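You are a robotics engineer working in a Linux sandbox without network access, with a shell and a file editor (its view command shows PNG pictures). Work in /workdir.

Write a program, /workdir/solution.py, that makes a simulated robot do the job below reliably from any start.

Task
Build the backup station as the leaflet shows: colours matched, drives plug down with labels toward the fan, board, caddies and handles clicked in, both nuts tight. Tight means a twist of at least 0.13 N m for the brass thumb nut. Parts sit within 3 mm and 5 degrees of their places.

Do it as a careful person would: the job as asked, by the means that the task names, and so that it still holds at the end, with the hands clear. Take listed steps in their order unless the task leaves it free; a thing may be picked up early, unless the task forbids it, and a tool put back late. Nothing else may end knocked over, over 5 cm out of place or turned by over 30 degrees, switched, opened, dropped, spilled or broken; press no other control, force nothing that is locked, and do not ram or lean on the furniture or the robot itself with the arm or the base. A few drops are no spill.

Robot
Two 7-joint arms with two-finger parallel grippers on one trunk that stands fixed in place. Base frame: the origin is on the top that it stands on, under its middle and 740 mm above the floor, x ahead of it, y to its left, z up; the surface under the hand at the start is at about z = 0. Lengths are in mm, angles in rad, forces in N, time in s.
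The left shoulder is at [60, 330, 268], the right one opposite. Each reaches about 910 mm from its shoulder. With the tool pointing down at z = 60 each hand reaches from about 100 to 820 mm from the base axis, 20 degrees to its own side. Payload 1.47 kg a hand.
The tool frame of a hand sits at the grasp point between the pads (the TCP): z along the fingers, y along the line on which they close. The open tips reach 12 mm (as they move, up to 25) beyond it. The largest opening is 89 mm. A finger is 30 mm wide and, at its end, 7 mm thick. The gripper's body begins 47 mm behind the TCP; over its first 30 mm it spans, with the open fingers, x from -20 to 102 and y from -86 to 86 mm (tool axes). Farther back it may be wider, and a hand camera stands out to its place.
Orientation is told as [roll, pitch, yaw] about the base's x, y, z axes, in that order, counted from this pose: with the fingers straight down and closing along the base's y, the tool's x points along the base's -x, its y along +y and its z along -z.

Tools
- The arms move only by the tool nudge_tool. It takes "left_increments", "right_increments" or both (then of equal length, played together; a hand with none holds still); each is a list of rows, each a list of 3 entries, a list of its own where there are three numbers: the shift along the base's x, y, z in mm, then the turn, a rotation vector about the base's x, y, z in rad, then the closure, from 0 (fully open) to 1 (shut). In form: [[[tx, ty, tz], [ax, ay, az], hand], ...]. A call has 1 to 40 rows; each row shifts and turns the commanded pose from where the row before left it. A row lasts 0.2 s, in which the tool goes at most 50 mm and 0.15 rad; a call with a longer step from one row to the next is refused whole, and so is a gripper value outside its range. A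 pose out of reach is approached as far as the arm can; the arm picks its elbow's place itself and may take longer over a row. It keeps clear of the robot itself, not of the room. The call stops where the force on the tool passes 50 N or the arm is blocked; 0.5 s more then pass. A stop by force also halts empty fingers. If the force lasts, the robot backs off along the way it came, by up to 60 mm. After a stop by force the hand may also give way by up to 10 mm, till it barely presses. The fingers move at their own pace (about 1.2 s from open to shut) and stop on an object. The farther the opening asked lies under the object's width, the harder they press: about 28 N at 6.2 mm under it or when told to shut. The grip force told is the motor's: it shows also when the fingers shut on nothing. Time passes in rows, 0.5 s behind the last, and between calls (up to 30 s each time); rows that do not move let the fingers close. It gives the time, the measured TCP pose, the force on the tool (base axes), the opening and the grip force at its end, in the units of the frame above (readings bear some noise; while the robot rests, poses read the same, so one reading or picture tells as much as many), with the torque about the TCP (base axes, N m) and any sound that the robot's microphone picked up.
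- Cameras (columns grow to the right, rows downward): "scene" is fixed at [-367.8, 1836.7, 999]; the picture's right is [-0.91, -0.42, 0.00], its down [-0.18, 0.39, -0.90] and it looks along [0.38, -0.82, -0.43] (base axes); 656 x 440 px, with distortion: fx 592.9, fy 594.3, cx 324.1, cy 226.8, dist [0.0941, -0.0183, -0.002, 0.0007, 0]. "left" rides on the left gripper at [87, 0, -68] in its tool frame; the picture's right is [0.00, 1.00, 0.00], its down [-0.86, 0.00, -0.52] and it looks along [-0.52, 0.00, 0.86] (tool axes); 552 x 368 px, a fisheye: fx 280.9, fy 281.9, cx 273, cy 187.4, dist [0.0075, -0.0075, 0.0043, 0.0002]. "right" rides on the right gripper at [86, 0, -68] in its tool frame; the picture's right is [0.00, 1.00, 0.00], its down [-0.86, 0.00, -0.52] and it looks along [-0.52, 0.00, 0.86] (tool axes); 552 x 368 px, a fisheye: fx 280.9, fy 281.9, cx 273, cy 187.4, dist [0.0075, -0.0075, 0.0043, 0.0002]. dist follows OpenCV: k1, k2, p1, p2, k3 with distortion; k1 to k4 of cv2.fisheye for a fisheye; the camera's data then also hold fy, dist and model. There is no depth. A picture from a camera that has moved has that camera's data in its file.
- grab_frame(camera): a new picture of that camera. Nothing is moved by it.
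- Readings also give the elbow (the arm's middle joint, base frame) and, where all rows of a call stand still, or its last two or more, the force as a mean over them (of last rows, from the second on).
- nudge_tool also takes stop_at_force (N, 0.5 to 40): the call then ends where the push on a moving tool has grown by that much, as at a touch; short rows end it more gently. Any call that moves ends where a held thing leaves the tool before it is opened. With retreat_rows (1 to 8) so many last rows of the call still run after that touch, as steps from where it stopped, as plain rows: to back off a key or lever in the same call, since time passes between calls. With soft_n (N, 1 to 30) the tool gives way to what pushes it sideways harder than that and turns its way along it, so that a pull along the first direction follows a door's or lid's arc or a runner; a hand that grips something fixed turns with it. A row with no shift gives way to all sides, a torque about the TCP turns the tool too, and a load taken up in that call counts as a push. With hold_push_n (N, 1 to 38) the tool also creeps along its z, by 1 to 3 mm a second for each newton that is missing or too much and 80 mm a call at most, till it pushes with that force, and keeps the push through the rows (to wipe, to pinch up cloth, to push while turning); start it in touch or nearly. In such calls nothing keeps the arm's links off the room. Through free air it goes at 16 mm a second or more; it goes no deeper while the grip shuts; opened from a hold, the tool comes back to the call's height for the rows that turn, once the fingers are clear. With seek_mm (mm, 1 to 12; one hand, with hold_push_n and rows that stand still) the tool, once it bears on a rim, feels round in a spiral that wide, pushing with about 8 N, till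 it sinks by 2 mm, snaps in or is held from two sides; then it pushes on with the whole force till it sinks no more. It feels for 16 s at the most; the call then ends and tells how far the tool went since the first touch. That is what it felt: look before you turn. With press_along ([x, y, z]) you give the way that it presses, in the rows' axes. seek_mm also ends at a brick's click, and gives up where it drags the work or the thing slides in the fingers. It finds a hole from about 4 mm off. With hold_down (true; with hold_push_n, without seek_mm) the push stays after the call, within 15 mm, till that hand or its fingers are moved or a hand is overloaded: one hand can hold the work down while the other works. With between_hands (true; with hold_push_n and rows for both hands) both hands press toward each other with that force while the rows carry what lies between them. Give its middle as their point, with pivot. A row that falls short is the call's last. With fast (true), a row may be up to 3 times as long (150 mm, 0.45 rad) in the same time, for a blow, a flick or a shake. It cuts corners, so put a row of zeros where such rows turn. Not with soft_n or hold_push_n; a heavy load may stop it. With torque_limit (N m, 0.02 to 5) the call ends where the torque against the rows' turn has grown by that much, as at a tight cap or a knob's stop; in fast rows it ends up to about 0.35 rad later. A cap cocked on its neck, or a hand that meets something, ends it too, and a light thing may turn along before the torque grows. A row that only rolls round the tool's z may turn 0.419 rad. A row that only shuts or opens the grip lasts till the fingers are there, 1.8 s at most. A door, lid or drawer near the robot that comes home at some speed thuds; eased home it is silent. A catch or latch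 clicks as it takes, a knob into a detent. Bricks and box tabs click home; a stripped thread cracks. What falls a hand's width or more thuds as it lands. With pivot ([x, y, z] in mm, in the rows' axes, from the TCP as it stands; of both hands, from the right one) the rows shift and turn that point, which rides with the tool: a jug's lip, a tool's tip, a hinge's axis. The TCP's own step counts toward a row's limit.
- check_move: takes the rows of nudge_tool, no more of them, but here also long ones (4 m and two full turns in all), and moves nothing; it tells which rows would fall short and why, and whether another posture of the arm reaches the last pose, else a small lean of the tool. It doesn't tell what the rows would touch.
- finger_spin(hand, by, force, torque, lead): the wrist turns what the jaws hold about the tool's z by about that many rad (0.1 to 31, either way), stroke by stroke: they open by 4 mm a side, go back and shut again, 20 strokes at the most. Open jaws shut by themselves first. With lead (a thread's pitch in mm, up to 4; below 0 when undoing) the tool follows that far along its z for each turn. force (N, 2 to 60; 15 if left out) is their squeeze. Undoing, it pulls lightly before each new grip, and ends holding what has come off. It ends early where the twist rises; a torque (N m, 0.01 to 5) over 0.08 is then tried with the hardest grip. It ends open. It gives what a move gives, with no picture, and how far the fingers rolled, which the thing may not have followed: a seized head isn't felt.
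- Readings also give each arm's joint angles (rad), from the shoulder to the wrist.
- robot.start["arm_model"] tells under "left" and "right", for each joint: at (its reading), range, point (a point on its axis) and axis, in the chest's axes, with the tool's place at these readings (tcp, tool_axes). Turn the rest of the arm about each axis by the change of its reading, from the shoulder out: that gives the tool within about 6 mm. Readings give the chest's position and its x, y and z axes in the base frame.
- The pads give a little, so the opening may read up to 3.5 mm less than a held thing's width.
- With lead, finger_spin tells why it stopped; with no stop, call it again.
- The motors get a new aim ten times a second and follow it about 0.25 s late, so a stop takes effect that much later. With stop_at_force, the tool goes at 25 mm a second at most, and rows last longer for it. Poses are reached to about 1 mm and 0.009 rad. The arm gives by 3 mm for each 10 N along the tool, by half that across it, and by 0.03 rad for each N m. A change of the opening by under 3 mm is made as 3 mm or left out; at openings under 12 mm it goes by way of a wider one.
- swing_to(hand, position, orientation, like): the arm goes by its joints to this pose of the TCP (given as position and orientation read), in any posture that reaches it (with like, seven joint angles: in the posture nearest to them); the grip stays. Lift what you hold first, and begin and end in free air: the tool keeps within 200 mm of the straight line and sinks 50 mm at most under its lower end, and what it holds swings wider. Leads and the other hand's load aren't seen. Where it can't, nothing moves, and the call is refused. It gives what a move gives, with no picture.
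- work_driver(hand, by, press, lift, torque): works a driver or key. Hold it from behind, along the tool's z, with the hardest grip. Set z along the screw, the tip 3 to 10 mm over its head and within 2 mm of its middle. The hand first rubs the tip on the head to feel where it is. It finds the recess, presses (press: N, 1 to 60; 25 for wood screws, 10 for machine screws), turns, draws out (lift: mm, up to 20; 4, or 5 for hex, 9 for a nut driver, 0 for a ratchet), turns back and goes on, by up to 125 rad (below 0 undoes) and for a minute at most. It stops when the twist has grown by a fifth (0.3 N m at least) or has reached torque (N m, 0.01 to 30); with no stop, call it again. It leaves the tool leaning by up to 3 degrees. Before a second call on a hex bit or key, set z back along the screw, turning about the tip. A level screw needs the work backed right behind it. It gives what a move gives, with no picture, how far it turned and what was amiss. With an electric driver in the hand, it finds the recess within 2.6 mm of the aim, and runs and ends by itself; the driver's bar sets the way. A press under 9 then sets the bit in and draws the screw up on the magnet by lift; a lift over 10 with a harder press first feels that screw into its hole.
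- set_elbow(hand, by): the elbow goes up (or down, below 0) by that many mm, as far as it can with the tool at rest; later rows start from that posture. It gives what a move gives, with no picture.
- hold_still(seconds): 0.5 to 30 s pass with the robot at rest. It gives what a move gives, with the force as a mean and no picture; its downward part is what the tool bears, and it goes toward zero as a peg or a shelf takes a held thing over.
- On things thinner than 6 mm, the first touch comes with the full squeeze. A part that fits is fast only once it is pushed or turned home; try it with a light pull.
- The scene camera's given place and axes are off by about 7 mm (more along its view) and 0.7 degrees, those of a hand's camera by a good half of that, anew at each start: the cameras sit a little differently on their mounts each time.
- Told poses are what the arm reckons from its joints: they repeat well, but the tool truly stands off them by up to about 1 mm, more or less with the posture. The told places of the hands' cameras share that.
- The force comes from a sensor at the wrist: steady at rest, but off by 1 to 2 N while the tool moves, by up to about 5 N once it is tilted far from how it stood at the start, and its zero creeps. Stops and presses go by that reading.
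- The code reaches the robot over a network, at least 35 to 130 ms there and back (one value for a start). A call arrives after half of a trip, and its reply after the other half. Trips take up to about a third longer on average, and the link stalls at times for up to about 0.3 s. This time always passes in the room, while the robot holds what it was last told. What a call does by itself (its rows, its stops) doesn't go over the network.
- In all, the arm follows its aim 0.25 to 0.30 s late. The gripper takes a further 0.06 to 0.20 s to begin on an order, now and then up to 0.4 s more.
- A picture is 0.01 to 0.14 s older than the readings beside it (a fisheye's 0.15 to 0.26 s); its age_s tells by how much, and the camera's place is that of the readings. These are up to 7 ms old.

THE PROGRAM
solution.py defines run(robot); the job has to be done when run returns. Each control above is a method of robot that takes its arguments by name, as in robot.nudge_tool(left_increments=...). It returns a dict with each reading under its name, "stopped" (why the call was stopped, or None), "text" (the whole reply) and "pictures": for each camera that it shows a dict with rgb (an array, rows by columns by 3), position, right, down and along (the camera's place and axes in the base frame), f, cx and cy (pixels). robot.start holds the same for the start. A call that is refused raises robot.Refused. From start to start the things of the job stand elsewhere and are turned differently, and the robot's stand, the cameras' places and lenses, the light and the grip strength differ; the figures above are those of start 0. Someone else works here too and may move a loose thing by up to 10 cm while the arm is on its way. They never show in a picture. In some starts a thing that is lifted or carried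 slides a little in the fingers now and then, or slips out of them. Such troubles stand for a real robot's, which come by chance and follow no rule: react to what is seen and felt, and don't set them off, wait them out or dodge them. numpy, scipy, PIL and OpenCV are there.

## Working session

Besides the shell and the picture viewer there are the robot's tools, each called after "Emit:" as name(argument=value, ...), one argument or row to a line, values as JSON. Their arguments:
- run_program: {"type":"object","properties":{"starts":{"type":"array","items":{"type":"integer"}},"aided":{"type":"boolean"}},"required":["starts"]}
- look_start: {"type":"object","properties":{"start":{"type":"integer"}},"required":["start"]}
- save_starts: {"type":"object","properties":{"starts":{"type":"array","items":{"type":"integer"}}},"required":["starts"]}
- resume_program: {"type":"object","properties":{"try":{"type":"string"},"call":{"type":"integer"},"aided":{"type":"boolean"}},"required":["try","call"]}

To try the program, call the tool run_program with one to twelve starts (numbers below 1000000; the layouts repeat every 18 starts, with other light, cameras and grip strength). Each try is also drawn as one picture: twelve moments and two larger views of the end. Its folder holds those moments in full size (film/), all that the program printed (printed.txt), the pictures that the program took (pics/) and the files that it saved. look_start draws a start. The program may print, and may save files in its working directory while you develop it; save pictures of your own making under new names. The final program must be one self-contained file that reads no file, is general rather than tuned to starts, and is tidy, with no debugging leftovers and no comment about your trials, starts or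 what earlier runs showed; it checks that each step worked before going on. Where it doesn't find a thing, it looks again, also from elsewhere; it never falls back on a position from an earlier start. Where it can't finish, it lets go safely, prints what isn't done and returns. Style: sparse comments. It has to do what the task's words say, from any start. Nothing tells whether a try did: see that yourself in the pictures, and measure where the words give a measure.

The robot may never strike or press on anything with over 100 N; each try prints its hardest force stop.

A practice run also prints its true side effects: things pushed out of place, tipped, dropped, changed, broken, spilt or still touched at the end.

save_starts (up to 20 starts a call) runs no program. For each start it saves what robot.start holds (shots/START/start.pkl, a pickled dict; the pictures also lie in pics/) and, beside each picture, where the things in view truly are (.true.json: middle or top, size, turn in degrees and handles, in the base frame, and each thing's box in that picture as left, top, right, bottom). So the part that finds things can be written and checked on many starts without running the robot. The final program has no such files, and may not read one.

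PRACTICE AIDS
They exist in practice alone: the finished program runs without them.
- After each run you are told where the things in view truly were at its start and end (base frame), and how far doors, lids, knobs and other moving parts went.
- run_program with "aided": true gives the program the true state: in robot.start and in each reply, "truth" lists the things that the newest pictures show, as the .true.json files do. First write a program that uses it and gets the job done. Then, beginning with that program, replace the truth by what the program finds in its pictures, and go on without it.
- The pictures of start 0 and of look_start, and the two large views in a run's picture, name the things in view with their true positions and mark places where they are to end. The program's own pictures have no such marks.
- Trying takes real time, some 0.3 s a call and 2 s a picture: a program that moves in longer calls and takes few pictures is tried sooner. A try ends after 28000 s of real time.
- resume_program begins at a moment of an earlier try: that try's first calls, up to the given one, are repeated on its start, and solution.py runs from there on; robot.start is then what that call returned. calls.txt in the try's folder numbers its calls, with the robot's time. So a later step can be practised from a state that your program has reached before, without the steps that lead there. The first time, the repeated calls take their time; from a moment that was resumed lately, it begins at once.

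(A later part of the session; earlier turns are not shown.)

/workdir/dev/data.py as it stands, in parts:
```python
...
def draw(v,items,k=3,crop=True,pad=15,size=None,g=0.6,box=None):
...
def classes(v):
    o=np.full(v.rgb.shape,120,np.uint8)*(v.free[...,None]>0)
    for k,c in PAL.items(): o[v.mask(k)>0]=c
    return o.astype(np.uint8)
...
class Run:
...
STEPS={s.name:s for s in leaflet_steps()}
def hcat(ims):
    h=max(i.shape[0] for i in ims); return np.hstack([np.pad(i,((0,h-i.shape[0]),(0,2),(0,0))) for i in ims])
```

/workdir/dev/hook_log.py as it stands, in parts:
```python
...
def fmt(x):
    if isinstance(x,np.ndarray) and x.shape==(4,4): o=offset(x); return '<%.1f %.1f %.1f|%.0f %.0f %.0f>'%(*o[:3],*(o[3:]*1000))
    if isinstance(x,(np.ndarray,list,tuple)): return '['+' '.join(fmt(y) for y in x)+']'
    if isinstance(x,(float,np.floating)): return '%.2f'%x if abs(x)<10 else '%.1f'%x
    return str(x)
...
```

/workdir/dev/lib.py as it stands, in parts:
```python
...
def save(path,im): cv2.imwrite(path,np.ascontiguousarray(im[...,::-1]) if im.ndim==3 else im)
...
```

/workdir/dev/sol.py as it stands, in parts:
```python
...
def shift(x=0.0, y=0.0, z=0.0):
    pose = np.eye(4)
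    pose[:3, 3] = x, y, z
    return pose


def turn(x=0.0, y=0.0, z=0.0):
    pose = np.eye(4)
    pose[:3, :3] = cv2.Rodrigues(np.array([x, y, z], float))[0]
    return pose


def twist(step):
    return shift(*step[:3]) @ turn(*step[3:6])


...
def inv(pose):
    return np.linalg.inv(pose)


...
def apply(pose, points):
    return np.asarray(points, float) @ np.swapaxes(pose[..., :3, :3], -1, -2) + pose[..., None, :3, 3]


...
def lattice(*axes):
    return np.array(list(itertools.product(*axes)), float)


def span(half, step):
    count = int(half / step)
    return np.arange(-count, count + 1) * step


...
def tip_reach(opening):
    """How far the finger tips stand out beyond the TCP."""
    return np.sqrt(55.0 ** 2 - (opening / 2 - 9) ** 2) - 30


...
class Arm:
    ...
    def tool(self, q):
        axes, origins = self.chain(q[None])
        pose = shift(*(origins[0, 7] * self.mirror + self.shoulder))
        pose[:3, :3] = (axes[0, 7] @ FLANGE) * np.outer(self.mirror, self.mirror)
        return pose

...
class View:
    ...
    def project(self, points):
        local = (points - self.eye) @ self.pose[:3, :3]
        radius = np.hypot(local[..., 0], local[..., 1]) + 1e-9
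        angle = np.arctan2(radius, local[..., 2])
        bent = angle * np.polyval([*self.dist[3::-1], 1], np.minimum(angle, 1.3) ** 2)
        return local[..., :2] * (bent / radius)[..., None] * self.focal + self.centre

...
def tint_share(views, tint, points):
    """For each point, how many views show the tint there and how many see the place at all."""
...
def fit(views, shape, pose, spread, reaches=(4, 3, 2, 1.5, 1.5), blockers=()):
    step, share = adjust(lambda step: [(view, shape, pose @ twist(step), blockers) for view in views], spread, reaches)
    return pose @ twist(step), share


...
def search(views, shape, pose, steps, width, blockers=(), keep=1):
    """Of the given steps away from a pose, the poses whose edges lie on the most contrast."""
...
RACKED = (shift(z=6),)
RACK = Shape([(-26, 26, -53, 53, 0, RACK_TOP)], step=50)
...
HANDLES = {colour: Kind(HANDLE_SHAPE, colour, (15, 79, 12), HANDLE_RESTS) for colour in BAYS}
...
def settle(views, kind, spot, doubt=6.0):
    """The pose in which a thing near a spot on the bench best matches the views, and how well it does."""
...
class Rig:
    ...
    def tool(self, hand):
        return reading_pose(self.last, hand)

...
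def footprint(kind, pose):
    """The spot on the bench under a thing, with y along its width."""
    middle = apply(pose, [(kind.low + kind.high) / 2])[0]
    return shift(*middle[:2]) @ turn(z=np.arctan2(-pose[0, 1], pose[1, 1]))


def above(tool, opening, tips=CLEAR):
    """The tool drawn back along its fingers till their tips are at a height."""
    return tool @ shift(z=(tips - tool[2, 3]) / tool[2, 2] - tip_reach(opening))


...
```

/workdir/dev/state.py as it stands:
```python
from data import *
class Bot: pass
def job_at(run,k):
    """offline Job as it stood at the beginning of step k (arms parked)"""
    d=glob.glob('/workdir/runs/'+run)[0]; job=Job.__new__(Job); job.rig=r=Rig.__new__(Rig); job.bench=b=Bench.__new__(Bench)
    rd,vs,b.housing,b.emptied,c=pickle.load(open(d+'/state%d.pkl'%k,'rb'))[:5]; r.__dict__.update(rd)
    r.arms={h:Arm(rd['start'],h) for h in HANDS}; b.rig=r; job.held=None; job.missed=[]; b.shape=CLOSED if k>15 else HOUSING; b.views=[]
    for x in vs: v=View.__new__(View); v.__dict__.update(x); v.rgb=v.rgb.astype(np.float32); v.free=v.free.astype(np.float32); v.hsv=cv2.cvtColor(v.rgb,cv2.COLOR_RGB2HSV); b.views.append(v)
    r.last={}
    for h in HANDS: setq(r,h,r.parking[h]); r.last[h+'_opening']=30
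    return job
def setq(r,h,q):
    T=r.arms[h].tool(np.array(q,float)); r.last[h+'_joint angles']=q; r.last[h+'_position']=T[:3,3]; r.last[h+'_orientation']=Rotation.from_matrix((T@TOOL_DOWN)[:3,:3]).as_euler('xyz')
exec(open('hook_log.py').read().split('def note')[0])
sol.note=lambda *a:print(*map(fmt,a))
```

View /tmp/a.png

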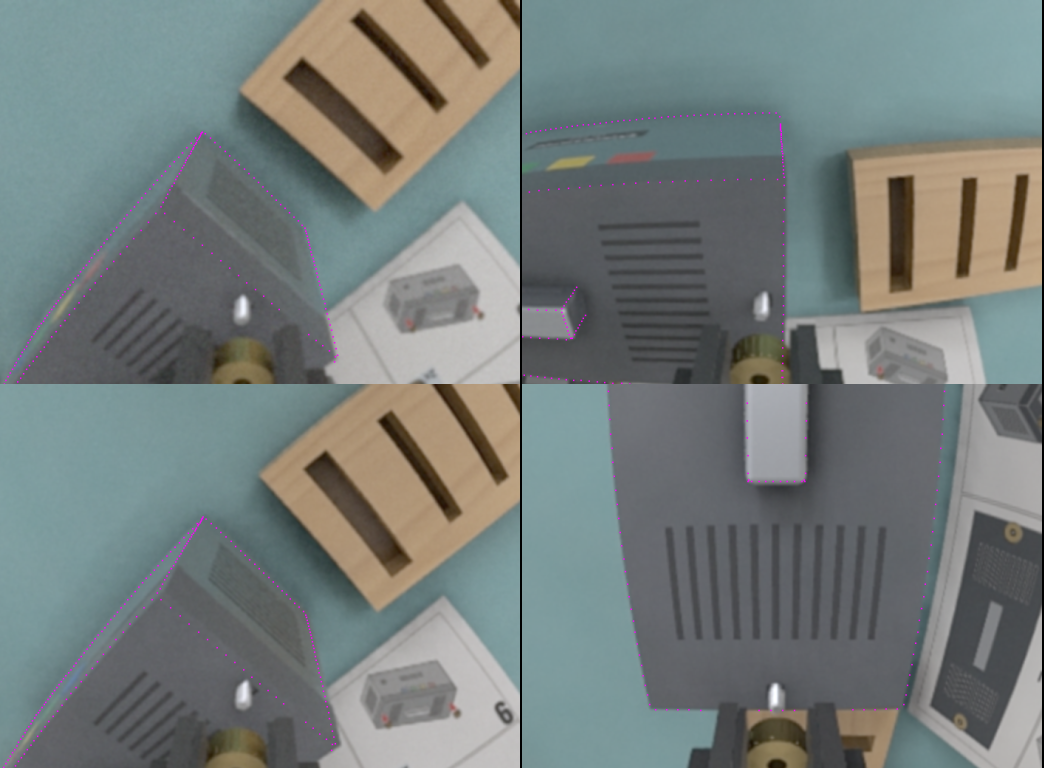

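```bash
cd /workdir/dev; for s in 37 65 71; do ./st 019_start$s 'nut' 110| grep -E -e 'seek|pulled|spin <' | sed 's/|[^>]*>/>/; s/stopped.*//'; done; ./st 019_start58 'blue handle' 120 | grep -v -e candid | head -30
```

```text
c964 p164 seek <0.5 -0.4 5.1> [0.65 1.34 4.79]
c967 p164 pulled <0.3 -0.2 4.7> [-3.1 -0.2 -3.9]
c969 p164 spin <0.5 0.6 2.1> [-0.32 0.66 0.67] 
c970 p164 spin <0.1 -0.6 -0.5> [-0.38 0.38 0.6] 
c971 p164 spin <0.4 -0.3 -0.9> [-0.2 0.46 0.57] the twist at the wrist rose to the torque asked for
c1036 p176 seek <-0.7 0.4 4.4> [-0.7 -0.41 4.46]
c1039 p176 pulled <-0.7 0.5 4.1> [-1.7 -0.6 -4.0]
c1041 p176 spin <-1.2 0.2 -0.7> [0.21 0.07 -0.08] 
c1042 p176 spin <-1.0 0.3 -1.1> [-0.07 0.05 0.16] the twist at the wrist rose to the torque asked 
c765 p107 seek <-0.3 0.0 5.5> [-0.26 0.05 4.75]
c768 p107 pulled <-0.8 1.6 4.9> [-2.8 -0.3 -3.5]
c770 p107 spin <-0.8 0.3 3.0> [-0.11 0.02 0.18] 
c771 p107 spin <-0.2 0.8 0.4> [-0.11 -0.06 0.27] 
c772 p107 spin <-0.4 0.4 0.3> [-0.22 -0.2 0.34] the twist at the wrist rose to the torque asked 
c802 p112 seek <-0.6 -0.0 5.0> [0.08 -0.59 4.42]
c805 p112 pulled <-1.0 0.9 4.3> [-1.3 1.3 -5.0]
c807 p112 spin <-2.6 0.0 2.8> [-0.35 0.02 0.08] 
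c808 p112 spin <-1.1 1.7 0.1> [-0.66 -0.03 0.16] 
c809 p112 spin <-0.5 3.3 -0.4> [-0.07 0.07 0.01] the twist at the wrist rose to the torque asked
c894 p114 seek <0.7 -0.6 5.0> [0.16 -0.15 4.51]
c897 p114 pulled <0.4 -0.7 4.4> [-2.5 -0.8 -2.5]
c899 p114 spin <0.6 -0.7 0.3> [0.13 -0.05 -0.14] 
c900 p114 spin <0.4 -0.9 -1.1> [-0.09 0.16 0.02] 
c901 p114 spin <0.5 -1.1 -1.2> [-0.08 0.0 0.06] the twist at the wrist rose to the torque asked fo
c507 p69 == blue handle
c513 p70 close right True 0.76 [19.4 3.14] <359.1 277.5 19.3|1999 2424 0>
c517 p71 close right True 0.38 [19.4 3.14] <358.7 277.5 -0.1|-0 -0 -1386>
c526 p73 close left True 0.76 [19.4 3.14] <359.3 277.0 19.3|2001 2422 0>
c530 p74 close left True 0.76 [19.4 3.14] <359.4 276.4 -0.1|0 -0 1764>
c534 p75 close left True 0.66 [20.0 3.14] <354.5 276.2 19.3|2424 -1998 0>
c538 p76 close left True 0.71 [20.1 3.14] <359.8 276.3 -0.1|0 -0 1760>
c591 p92 close left True 0.77 [19.2 3.14] <359.5 276.9 19.3|-2411 2014 -0>
c595 p93 close left True 0.78 [19.4 3.14] <359.9 276.8 -0.1|-0 -0 -1377>
c599 p94 close left True 0.65 [19.4 3.14] <359.4 277.3 19.3|-2424 1999 -0>
c603 p95 close left True 0.72 [19.4 3.14] <359.7 276.7 -0.1|0 -0 1763>
c610 p97 close left True 0.79 [19.4 3.14] <359.5 276.8 19.3|-2420 2004 -0>
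c614 p98 close left True 0.4 [19.4 3.14] <358.8 277.7 -0.1|-0 -0 -1386>
c654 p111 close left True 0.66 [19.2 3.14] <359.7 277.0 19.3|2002 2421 -0>
c658 p112 close left True 0.4 [19.4 3.14] <358.8 277.9 -0.0|-0 -0 -1384>
c666 p114 close right True 0.67 [19.3 3.14] <358.8 277.6 19.3|2406 -2020 1>
c670 p115 close right True 0.37 [19.3 3.14] <358.8 277.6 -0.1|-0 0 1761>
c670 p115 TROUBLE it was not found within reach
c681 p118 close left True 0.72 [19.2 3.14] <359.8 277.2 19.3|1998 2424 -0>
c685 p119 close left True 0.42 [16.1 1.57] <361.9 266.5 7.5|-1068 -1293 -1068>
c689 p120 close left True 0.39 [13.6 1.57] <359.1 277.5 -0.0|-0 -0 -1379>
c698 p122 close right True 0.74 [19.3 3.14] <359.3 277.7 19.3|2414 -2010 1>
c702 p123 close right True 0.81 [19.4 3.14] <358.9 276.5 -0.1|-0 0 1759>
c708 p124 close left True 0.74 [19.4 3.14] <359.9 277.3 19.3|1998 2424 -0>
c712 p125 close left True 0.39 [16.2 1.57] <361.9 266.3 7.5|-1070 -1292 -1070>
c764 p141 close left True 0.62 [20.2 3.14] <353.9 275.8 19.3|2415 -2009 0>
c768 p142 close left True 0.38 [20.0 3.14] <358.7 278.0 -0.0|-0 0 1752>
c775 p144 close left True 0.36 [19.4 3.14] <358.8 277.8 -0.0|-0 0 1752>
c815 p157 close left True 0.56 [19.3 3.14] <359.8 277.0 19.3|2009 2415 0>
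c819 p158 close left True 0.71 [19.4 3.14] <359.4 276.6 -0.1|0 0 -1381>
```

```bash
cd /workdir/dev; cat > /tmp/t.py <<'EOF'
from state import *
R=Run('019_start58'); ims=[]; K=HANDLES['blue']; sp=shift(359.7,276.6)@turn(z=np.radians(-79))
for k in (70,71,73,74,93):
    v=R[k]; o=[]
    for rest in K.rests:
        K1=copy.copy(K); K1.rests=[rest]; p,sh=settle([v],K1,sp,8); o.append((sh,p))
    print(k,[round(float(x[0]),2) for x in o])
    c=v.project(apply(sp,[(0,0,9)]))[0].astype(int); box=(c[0]-55,max(c[1]-50,0),c[0]+55,c[1]+50)
    ims.append(np.vstack([draw(v,[(K.shape,o[i][1])],3,box=box,size=240) for i in (0,2)]))
save('/tmp/a.png',hcat(ims))
EOF
./py /tmp/t.py
```

```text
70 [0.72, 0.35, 0.75, 0.31]
71 [0.38, 0.34, 0.29, 0.27]
73 [0.75, 0.38, 0.76, 0.37]
74 [0.76, 0.34, 0.37, 0.36]
93 [0.78, 0.36, 0.43, 0.37]
```

View /tmp/a.png

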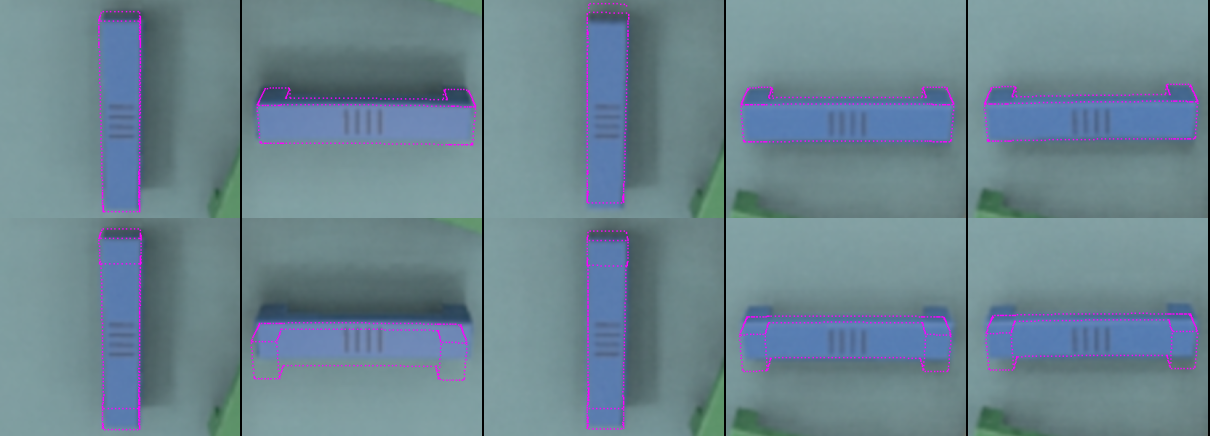

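```bash
cd /workdir/dev; grep -h calibrate ../runs/019_start*/log.txt | awk '{print $5,$6,$7}' | tr '\n' ';'; echo; cat > /tmp/t.py <<'EOF'
from state import *
import collections
for d in sorted(glob.glob('/workdir/runs/019*')):
    run=os.path.basename(d); R=Run(run); name=None; res=collections.defaultdict(list)
    for l in open(d+'/log.txt'):
        if ' == ' in l: name=l.split('== ')[1].strip()
        m=re.search(r' p(\d+) +close (\w+) \w+ ([\d.]+) .*<(.*)\|(.*)>',l)
        if m and float(m[3])>0.36 and ('caddy' in name or 'handle' in name) and 'drive' not in name:
            p=twist(np.r_[list(map(float,m[4].split())),np.array(list(map(float,m[5].split())))/1000]); v=R[int(m[1])]; K=STEPS[name].kind
            if p[2,2]<-0.5: continue
            q,sh=fit([v],K.shape,p,(4,4,4,0.004,0.004,0.004),blockers=[(RACK,footprint(K,p))]*(K.rests is RACKED))
            res[m[2],name.split()[1]].append((q[2,3]-p[2,3],sh-float(m[3])))
    print(run,*['%s %s n%d dz %.1f ds %.2f |'%(k[0][0],k[1][0],len(x),*np.median(x,0)) for k,x in sorted(res.items())])
EOF
./py /tmp/t.py
```

```text
left 4 0.72;right 4 0.79;left 4 0.59;right 4 0.68;left 4 0.83;right 4 0.81;left 4 0.74;right 4 0.82;left 4 0.81;right 4 0.83;left 4 0.72;right 4 0.84;right 4 0.78;right 4 0.77;
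019_start36 l c n1 dz -0.8 ds 0.02 | l h n4 dz -0.5 ds 0.01 | r c n3 dz -0.3 ds 0.00 | r h n7 dz -0.6 ds 0.01 |
019_start37 l c n2 dz 0.0 ds -0.00 | l h n16 dz -0.4 ds 0.01 | r c n2 dz -0.3 ds 0.01 | r h n7 dz -1.3 ds 0.01 |
019_start56 l c n1 dz 0.1 ds -0.01 | l h n7 dz -2.2 ds 0.04 | r c n3 dz -0.3 ds -0.01 | r h n6 dz -1.0 ds 0.02 |
019_start57 l c n3 dz 0.1 ds 0.00 | l h n8 dz -0.8 ds 0.00 | r c n1 dz -0.4 ds 0.02 | r h n2 dz -0.8 ds 0.01 |
019_start58 l c n2 dz -0.3 ds -0.01 | l h n40 dz 2.3 ds 0.02 | r c n2 dz -0.5 ds 0.01 | r h n8 dz -2.0 ds 0.01 |
019_start61 l c n2 dz -1.8 ds 0.01 | l h n6 dz -0.6 ds 0.00 | r c n2 dz -0.1 ds 0.00 | r h n8 dz -1.7 ds 0.04 |
019_start65 l h n6 dz -0.2 ds 0.00 | r c n4 dz -0.4 ds -0.01 | r h n4 dz -0.7 ds 0.03 |
019_start71 l h n10 dz -0.5 ds 0.01 | r c n4 dz -0.4 ds -0.01 |
```

```bash
cd /workdir/dev; cat > /tmp/t.py <<'EOF'
from state import *
R=Run('019_start58'); ims=[]; K=HANDLES['blue']; sp=shift(359.7,276.6)@turn(z=np.radians(-79))
for k in (70,71,73,74,76,93,98,112,123):
    v=R[k]; q,sh=fit([v],K.shape,sp,(4,4,4,0.004,0.004,0.02),(6,4,3,2,1.5,1.5)); print(k,v.hand,fmt(inv(sp)@q),round(float(sh),2),fmt(v.eye-sp[:3,3]),fmt(v.tool))
    if k in (71,74,98): ims.append(draw(v,[(K.shape,q)],4,pad=8))
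save('/tmp/a.png',np.vstack([i[:,:420] for i in ims]))
EOF
./py /tmp/t.py
```

```text
70 right <-1.0 -1.2 -1.5|-0 -0 1> 0.76 [83.8 12.9 238.7] <360.8 276.9 175.6|3127 297 -3>
71 right <-1.5 -0.7 -1.4|-0 -1 -5> 0.39 [12.3 -81.6 225.1] <359.4 277.5 161.6|2421 -2000 2>
73 left <-0.6 -1.7 -3.9|-0 -0 7> 0.79 [83.1 18.7 242.6] <357.5 278.5 174.9|-3126 -310 -3>
74 left <1.1 -0.5 -2.9|-0 1 -0> 0.78 [-16.8 86.4 229.3] <359.0 277.4 161.7|-1999 -2422 2>
76 left <1.3 -0.3 -2.8|0 1 -2> 0.72 [-20.8 85.1 230.1] <355.1 276.3 162.4|-1999 -2422 -2>
93 left <0.9 0.0 -2.9|-0 0 0> 0.82 [-15.2 86.1 229.3] <359.6 277.0 161.7|-2014 -2410 1>
98 left <-1.8 -0.7 -1.5|-0 -1 -6> 0.42 [16.2 -85.5 229.0] <359.9 276.7 161.4|-2420 2003 0>
112 left <-1.8 -0.7 -1.2|-0 -1 -4> 0.42 [16.3 -85.4 229.3] <360.0 276.8 161.7|2419 -2004 -1>
123 right <0.9 -1.2 -2.4|0 -0 -4> 0.84 [-12.9 83.5 225.0] <358.9 277.3 161.9|2006 2416 -3>
```

View /tmp/a.png

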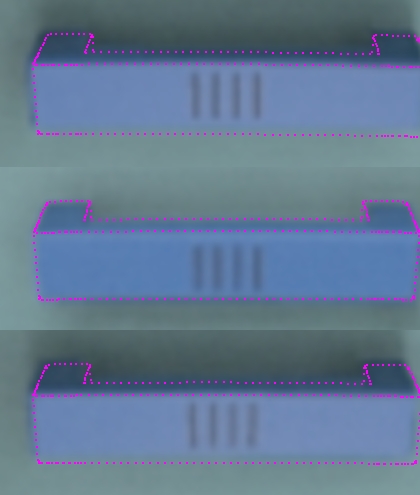

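```bash
cd /workdir/dev; cat > closes.py <<'EOF'
from state import *
def closes(pat):
    for d in sorted(glob.glob('/workdir/runs/'+pat)):
        run=os.path.basename(d); R=Run(run); name=None; L=open(d+'/log.txt').readlines()
        for i,l in enumerate(L):
            if ' == ' in l: name=l.split('== ')[1].strip()
            m=re.search(r' p(\d+) +close (\w+) \w+ ([\d.]+) .*<(.*)\|(.*)>',l)
            if m: yield run,R,int(m[1]),name,float(m[3]),twist(np.r_[list(map(float,m[4].split())),np.array(list(map(float,m[5].split())))/1000])
EOF
cat > /tmp/t.py <<'EOF'
from closes import *
import collections
res=collections.defaultdict(list)
for run,R,k,name,sh,p in closes('019*'):
    K=STEPS[name].kind; v=R[k]
    pts=np.vstack([lattice(*[np.linspace(a,b,2*int((b-a)/6)+3)[1::2] for a,b in box]) for box in K.shape.boxes])
    h,s=tint_share([v],K.tint,apply(p,pts)); cov=h.sum()/max(s.sum(),1)
    res['drive' if 'drive' in name else 'nut' if 'nut' in name else name.split()[-1]].append((sh,cov))
for k,x in res.items():
    x=np.array(x); x=x[np.argsort(x[:,0])]; print(k,len(x),'med',np.median(x,0).round(2),' '.join('%d/%d'%(a*100,b*100) for a,b in x[x[:,0]<0.62][::1+(x[:,0]<0.62).sum()//30]))
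EOF
./py /tmp/t.py;  ./st 019_start57 'green handle' 130 | grep -v -e candid | head -12; ./st 019_start61 'lid|nut' 130 | grep -v -e TROUBLE; tail -5 ../runs/019_start61/log.txt
```

```text
board 8 med [0.62 0.65] 54/64 55/63 59/65
filter 8 med [0.95 0.97] 
fan 8 med [0.68 0.99] 59/98
caddy 32 med [0.72 0.83] 56/73
drive 35 med [0.65 0.68] 25/9 28/24 53/96 54/12 56/10 56/91 56/92 56/9 57/94 59/15 59/11 59/10 60/93 61/13 61/75
handle 219 med [0.66 1.  ] 0/0 35/100 36/100 36/100 37/100 37/100 37/100 38/100 38/100 38/100 39/100 40/100 42/100 45/100 50/100 54/100 55/100 56/100 56/99 57/99 59/100 59/100 60/97 61/100 61/94 61/100
lid 10 med [0.66 0.9 ] 16/48 36/89 41/89 51/84
nut 38 med [0.92 0.87] 0/0 3/0
c626 p95 == green handle
c630 p96 close left True 0.54 [1.52 0.0] <460.2 559.2 7.5|-824 1409 824>
c633 p97 close left True 0.6 [0.11 0.01] <460.1 559.2 7.4|-820 1411 820>
c635 p97 TROUBLE stopped in row 3 (left hand): the force on the tool changed by as much as was asked; the commanded pose now lies 
c645 p100 close left True 0.53 [0.49 0.0] <460.6 559.0 7.5|-821 1410 821>
c648 p101 close left True 0.62 [0.62 0.0] <460.2 559.5 7.4|-820 1411 819>
c650 p101 TROUBLE stopped in row 3 (left hand): the force on the tool changed by as much as was asked; the commanded pose now lies
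c660 p104 close left True 0.55 [0.7 0.0] <460.1 558.8 7.5|-821 1411 820>
c663 p105 close left True 0.67 [0.49 0.0] <460.1 559.3 7.5|-823 1410 823>
c665 p105 TROUBLE stopped in row 2 (left hand): the force on the tool changed by as much as was asked; the commanded pose now lies
c675 p108 close left True 0.57 [0.72 0.0] <460.8 559.2 7.5|-823 1409 823>
c678 p109 close left True 0.67 [0.75 0.01] <460.1 559.3 7.4|-819 1411 819>
c762 p105 == lid
c762 p105 candidates [[0.29 [205.7 99.2]]]
c767 p106 close right True 0.16 [8.04 0.0] <213.1 96.2 -0.0|-0 0 1315>
c770 p107 candidates [[0.55 [127.4 134.8]]]
c776 p108 close left True 0.66 [0.45 0.0] <127.8 135.1 -0.0|-1 -0 1320>
c781 p108 taken 13.9 <-0.6 0.0 0.1|0 1 0>
c782 p108 ! nudge_tool {'stopped': ' the held thing left the tool'}
c783 p108 lost 0.0 <127.8 135.1 128.8|-1 -0 1316>
c787 p110 candidates [[0.29 [205.7 99.2]]]
c791 p111 close left True 0.66 [7.64 0.02] <133.0 129.5 0.0|-0 -0 1302>
c796 p112 close right True 0.69 [0.42 0.0] <133.2 129.1 0.0|-0 0 1299>
c801 p112 taken 13.9 <-0.3 0.0 0.5|-0 -4 -0>
c803 p112 refused right [-0.34 0.45 1.89 1.88 -0.45 1.68 2.2] [-0.27 -0.85 0.64 2.14 0.46 1.73 1.87] [-0.4 -0.76 -0.0 2.29 -0.0 1.
c803 p112 refused right [-0.34 0.45 1.89 1.88 -0.45 1.68 2.2] [-0.3 -0.2 1.27 2.01 0.01 1.7 2.04] [-0.4 -0.76 -0.0 2.29 -0.0 1.61 
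c809 p113 in hand 0.9 <0.8 0.1 0.3|-4 1 2>
c809 p113 housing 0.62 <-0.3 -0.7 -0.7|-0 -1 1>
c813 p114 in hand 0.92 <0.9 0.0 0.2|-5 2 2>
c816 p114 bore 19.6 16.5 [0.0 0.0 0.0]
c819 p114 bore 11.2 9.78 [0.8 0.2 7.0]
c819 p114 stuck [0.0 0.0] 109.8 -97.0
c826 p114 fed <0.2 -1.2 1.2|4 -0 2>
c826 p114 down <0.2 -1.2 1.2|4 -0 2> [0.5 -0.6 1.6]
c834 p115 touch 0.54
c835 p115 push 13 [0.55 -0.01 12.5] 0.44
c836 p115 proud 0.44 [0.65 0.79 3.14] 
c837 p115 == nut at the board end
c837 p115 candidates [[0.83 [207.1 -291.8]] [0.58 [503.1 -348.7]] [0.29 [300.0 168.8]] [0.27 [411.0 437.6]] [0.24 [254.0 210.3]]]
c842 p116 close left False 1.0 [0.74 0.0] <207.5 -292.4 0.0|-0 0 0>
c845 p117 close left False 0.73 [0.2 0.0] <207.4 -292.2 -0.0|-0 0 0>
c851 p117 taken 16.7 <0.1 0.0 0.0|0 -2 -0>
c854 p117 ! swing_to {'stopped': ' the held thing left the tool', 'heard': 'thud', 'stopped (left hand)': 'the held thing left the
c855 p117 lost 0.0 <461.6 172.2 285.6|181 -34 1238>
c859 p119 candidates [[0.83 [207.1 -291.8]] [0.58 [503.1 -348.7]] [0.29 [300.0 168.8]] [0.27 [411.0 437.6]] [0.24 [254.0 210.3]]]
c863 p120 close left False 0.0 [0.02 0.0] <207.4 -292.2 0.0|0 0 0>
c868 p121 candidates []
c873 p122 close right False 0.95 [0.3 0.0] <503.4 -348.7 -0.0|-0 0 -0>
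c876 p123 close right False 0.95 [0.15 0.0] <503.5 -348.5 -0.0|-0 0 0>
c882 p123 taken 18.0 <-0.1 -0.0 0.2|-0 2 -0>
c890 p125 relocate <320.0 0.0 0.0|0 0 -785>
c897 p125 candidates [[0.75 [207.1 -291.8]] [0.58 [503.1 -348.7]] [0.31 [440.1 306.7]] [0.27 [411.0 437.6]] [0.26 [300.0 168.8]]]
c901 p126 close right False 0.98 [0.86 0.0] <321.0 0.3 -0.0|-0 0 -782>
c904 p127 close right False 0.94 [0.47 0.0] <320.9 0.7 -0.0|-0 0 -782>
c910 p127 taken 18.0 <0.3 -0.0 0.3|-0 3 -0>
c920 p129 relocate <320.0 0.0 0.0|0 0 -785>
c927 p129 candidates [[0.69 [207.1 -291.8]] [0.58 [503.1 -348.7]] [0.27 [411.0 437.6]] [0.23 [407.5 438.2]] [0.22 [459.3 428.9]]]
c931 p130 close right False 0.97 [0.58 0.0] <321.4 0.6 -0.0|-0 0 -788>
c934 p131 close right False 0.93 [0.19 0.0] <321.2 0.7 -0.0|-0 0 -788>
c938 p131 taken 18.0 <-0.4 -0.0 0.5|0 1 -0>
c948 p133 relocate <320.0 0.0 0.0|0 0 -785>
c960 p135 candidates [[0.64 [207.1 -291.8]] [0.58 [503.1 -348.7]] [0.27 [411.0 437.6]] [0.25 [439.9 306.7]] [0.23 [407.5 438.2]]]
c964 p136 close right False 0.98 [0.43 0.0] <320.1 -0.4 -0.0|-0 0 -789>
c967 p137 close right False 0.93 [0.69 0.0] <320.5 0.2 -0.0|-0 0 -789>
c973 p137 taken 17.7 <-0.7 -0.0 -0.4|-0 -1 -0>
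c983 p139 relocate <320.0 0.0 0.0|0 0 -785>
c990 p139 candidates [[0.58 [503.1 -348.7]] [0.27 [411.0 437.6]] [0.26 [439.9 306.7]] [0.23 [407.5 438.2]] [0.23 [315.2 -233.6]]]
c994 p140 close right False 0.98 [0.66 0.01] <319.9 -1.0 -0.0|-0 0 -784>
c997 p141 close right False 0.9 [0.64 0.0] <319.5 -0.5 -0.1|-0 0 -784>
c1003 p141 taken 17.7 <-0.2 -0.0 -0.0|-0 1 -0>
c1013 p143 relocate <320.0 0.0 0.0|0 0 -785>
c1020 p143 candidates [[0.58 [503.1 -348.7]] [0.32 [353.2 -487.9]] [0.27 [411.0 437.6]] [0.27 [439.7 306.8]] [0.23 [407.5 438.2]]]
c1024 p144 close right False 0.96 [0.36 0.0] <320.3 0.1 -0.0|-0 0 -788>
c1027 p145 close right False 0.92 [0.28 0.0] <320.4 0.4 -0.1|-0 0 -788>
c1033 p145 taken 17.7 <0.3 -0.0 -0.5|-0 -1 -0>
c1034 p145 ! nudge_tool {'stopped': ' the held thing left the tool'}
c1035 p145 lost 0.0 <281.1 -0.1 107.5|2 1 -787>
c1040 p147 candidates [[0.58 [503.1 -348.7]] [0.32 [353.2 -487.9]] [0.27 [411.0 437.6]] [0.27 [439.7 306.8]] [0.23 [407.5 438.2]]]
c1044 p148 close right False 0.03 [9.37 0.0] <329.0 4.3 0.0|-0 0 -788>
c1048 p149 candidates [[0.76 [276.7 -27.3]] [0.23 [393.8 115.7]]]
c1052 p150 close right True 0.96 [0.96 0.0] <277.5 -26.8 -0.0|0 0 0>
c1055 p151 close right True 0.92 [0.46 0.0] <277.3 -26.4 0.0|0 0 0>
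c1061 p151 taken 18.0 <0.2 0.0 -0.2|-0 -1 -0>
c1063 p151 ! swing_to {'stopped': ' the held thing left the tool', 'heard': 'thud', 'stopped (right hand)': 'the held thing left t
c1063 p151 FAILED nstall(s)
    ~~~~~~~~~~^^^^^^^^^^^^^^^
  File "solution.py", line 897, in swing
    raise Trouble(stopped)
<run_path>.Trouble: stopped (right hand): the held thing left the tool; the commanded pose is now the measured one
```

```bash
cd /workdir/dev; cat > /tmp/t.py <<'EOF'
from closes import *
def crowd(views,tool,opening):
    pts=apply(tool,lattice(span(15,3),np.outer((-1,1),opening/2+np.array([1,4,7])).ravel(),[tip_reach(opening)]))
    h,s=tint_share(views,'table',pts); return np.mean((h<0.3)&(s>0.5)),np.mean(s>0.5)
out=[]
for run,R,k,name,sh,p in closes('019*'):
    K=STEPS[name].kind; v=R[k]
    if ('handle' in name or 'nut' in name) and sh>0.45 and v.tool[2,2]<-0.99 and v.tool[2,3]>120:
        c=crowd([v],above(v.tool,v.opening,5),v.opening); out.append(c[0])
        if c[0]>0.02: print(run[-2:],k,name[:6],np.round(c,2),end='; ')
print(len(out))
R=Run('019_start57'); save('/tmp/a.png',hcat([img(R[97])[:300,80:480],classes(R[96])[:300,80:480]]))
EOF
./py /tmp/t.py
```

```text
36 91 yellow [0.03 1.  ]; 57 96 green  [0.09 1.  ]; 57 100 green  [0.09 1.  ]; 57 104 green  [0.11 1.  ]; 57 108 green  [0.14 1.  ]; 58 76 blue h [0.11 1.  ]; 65 75 green  [0.05 1.  ]; 65 86 yellow [0.03 1.  ]; 148
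```

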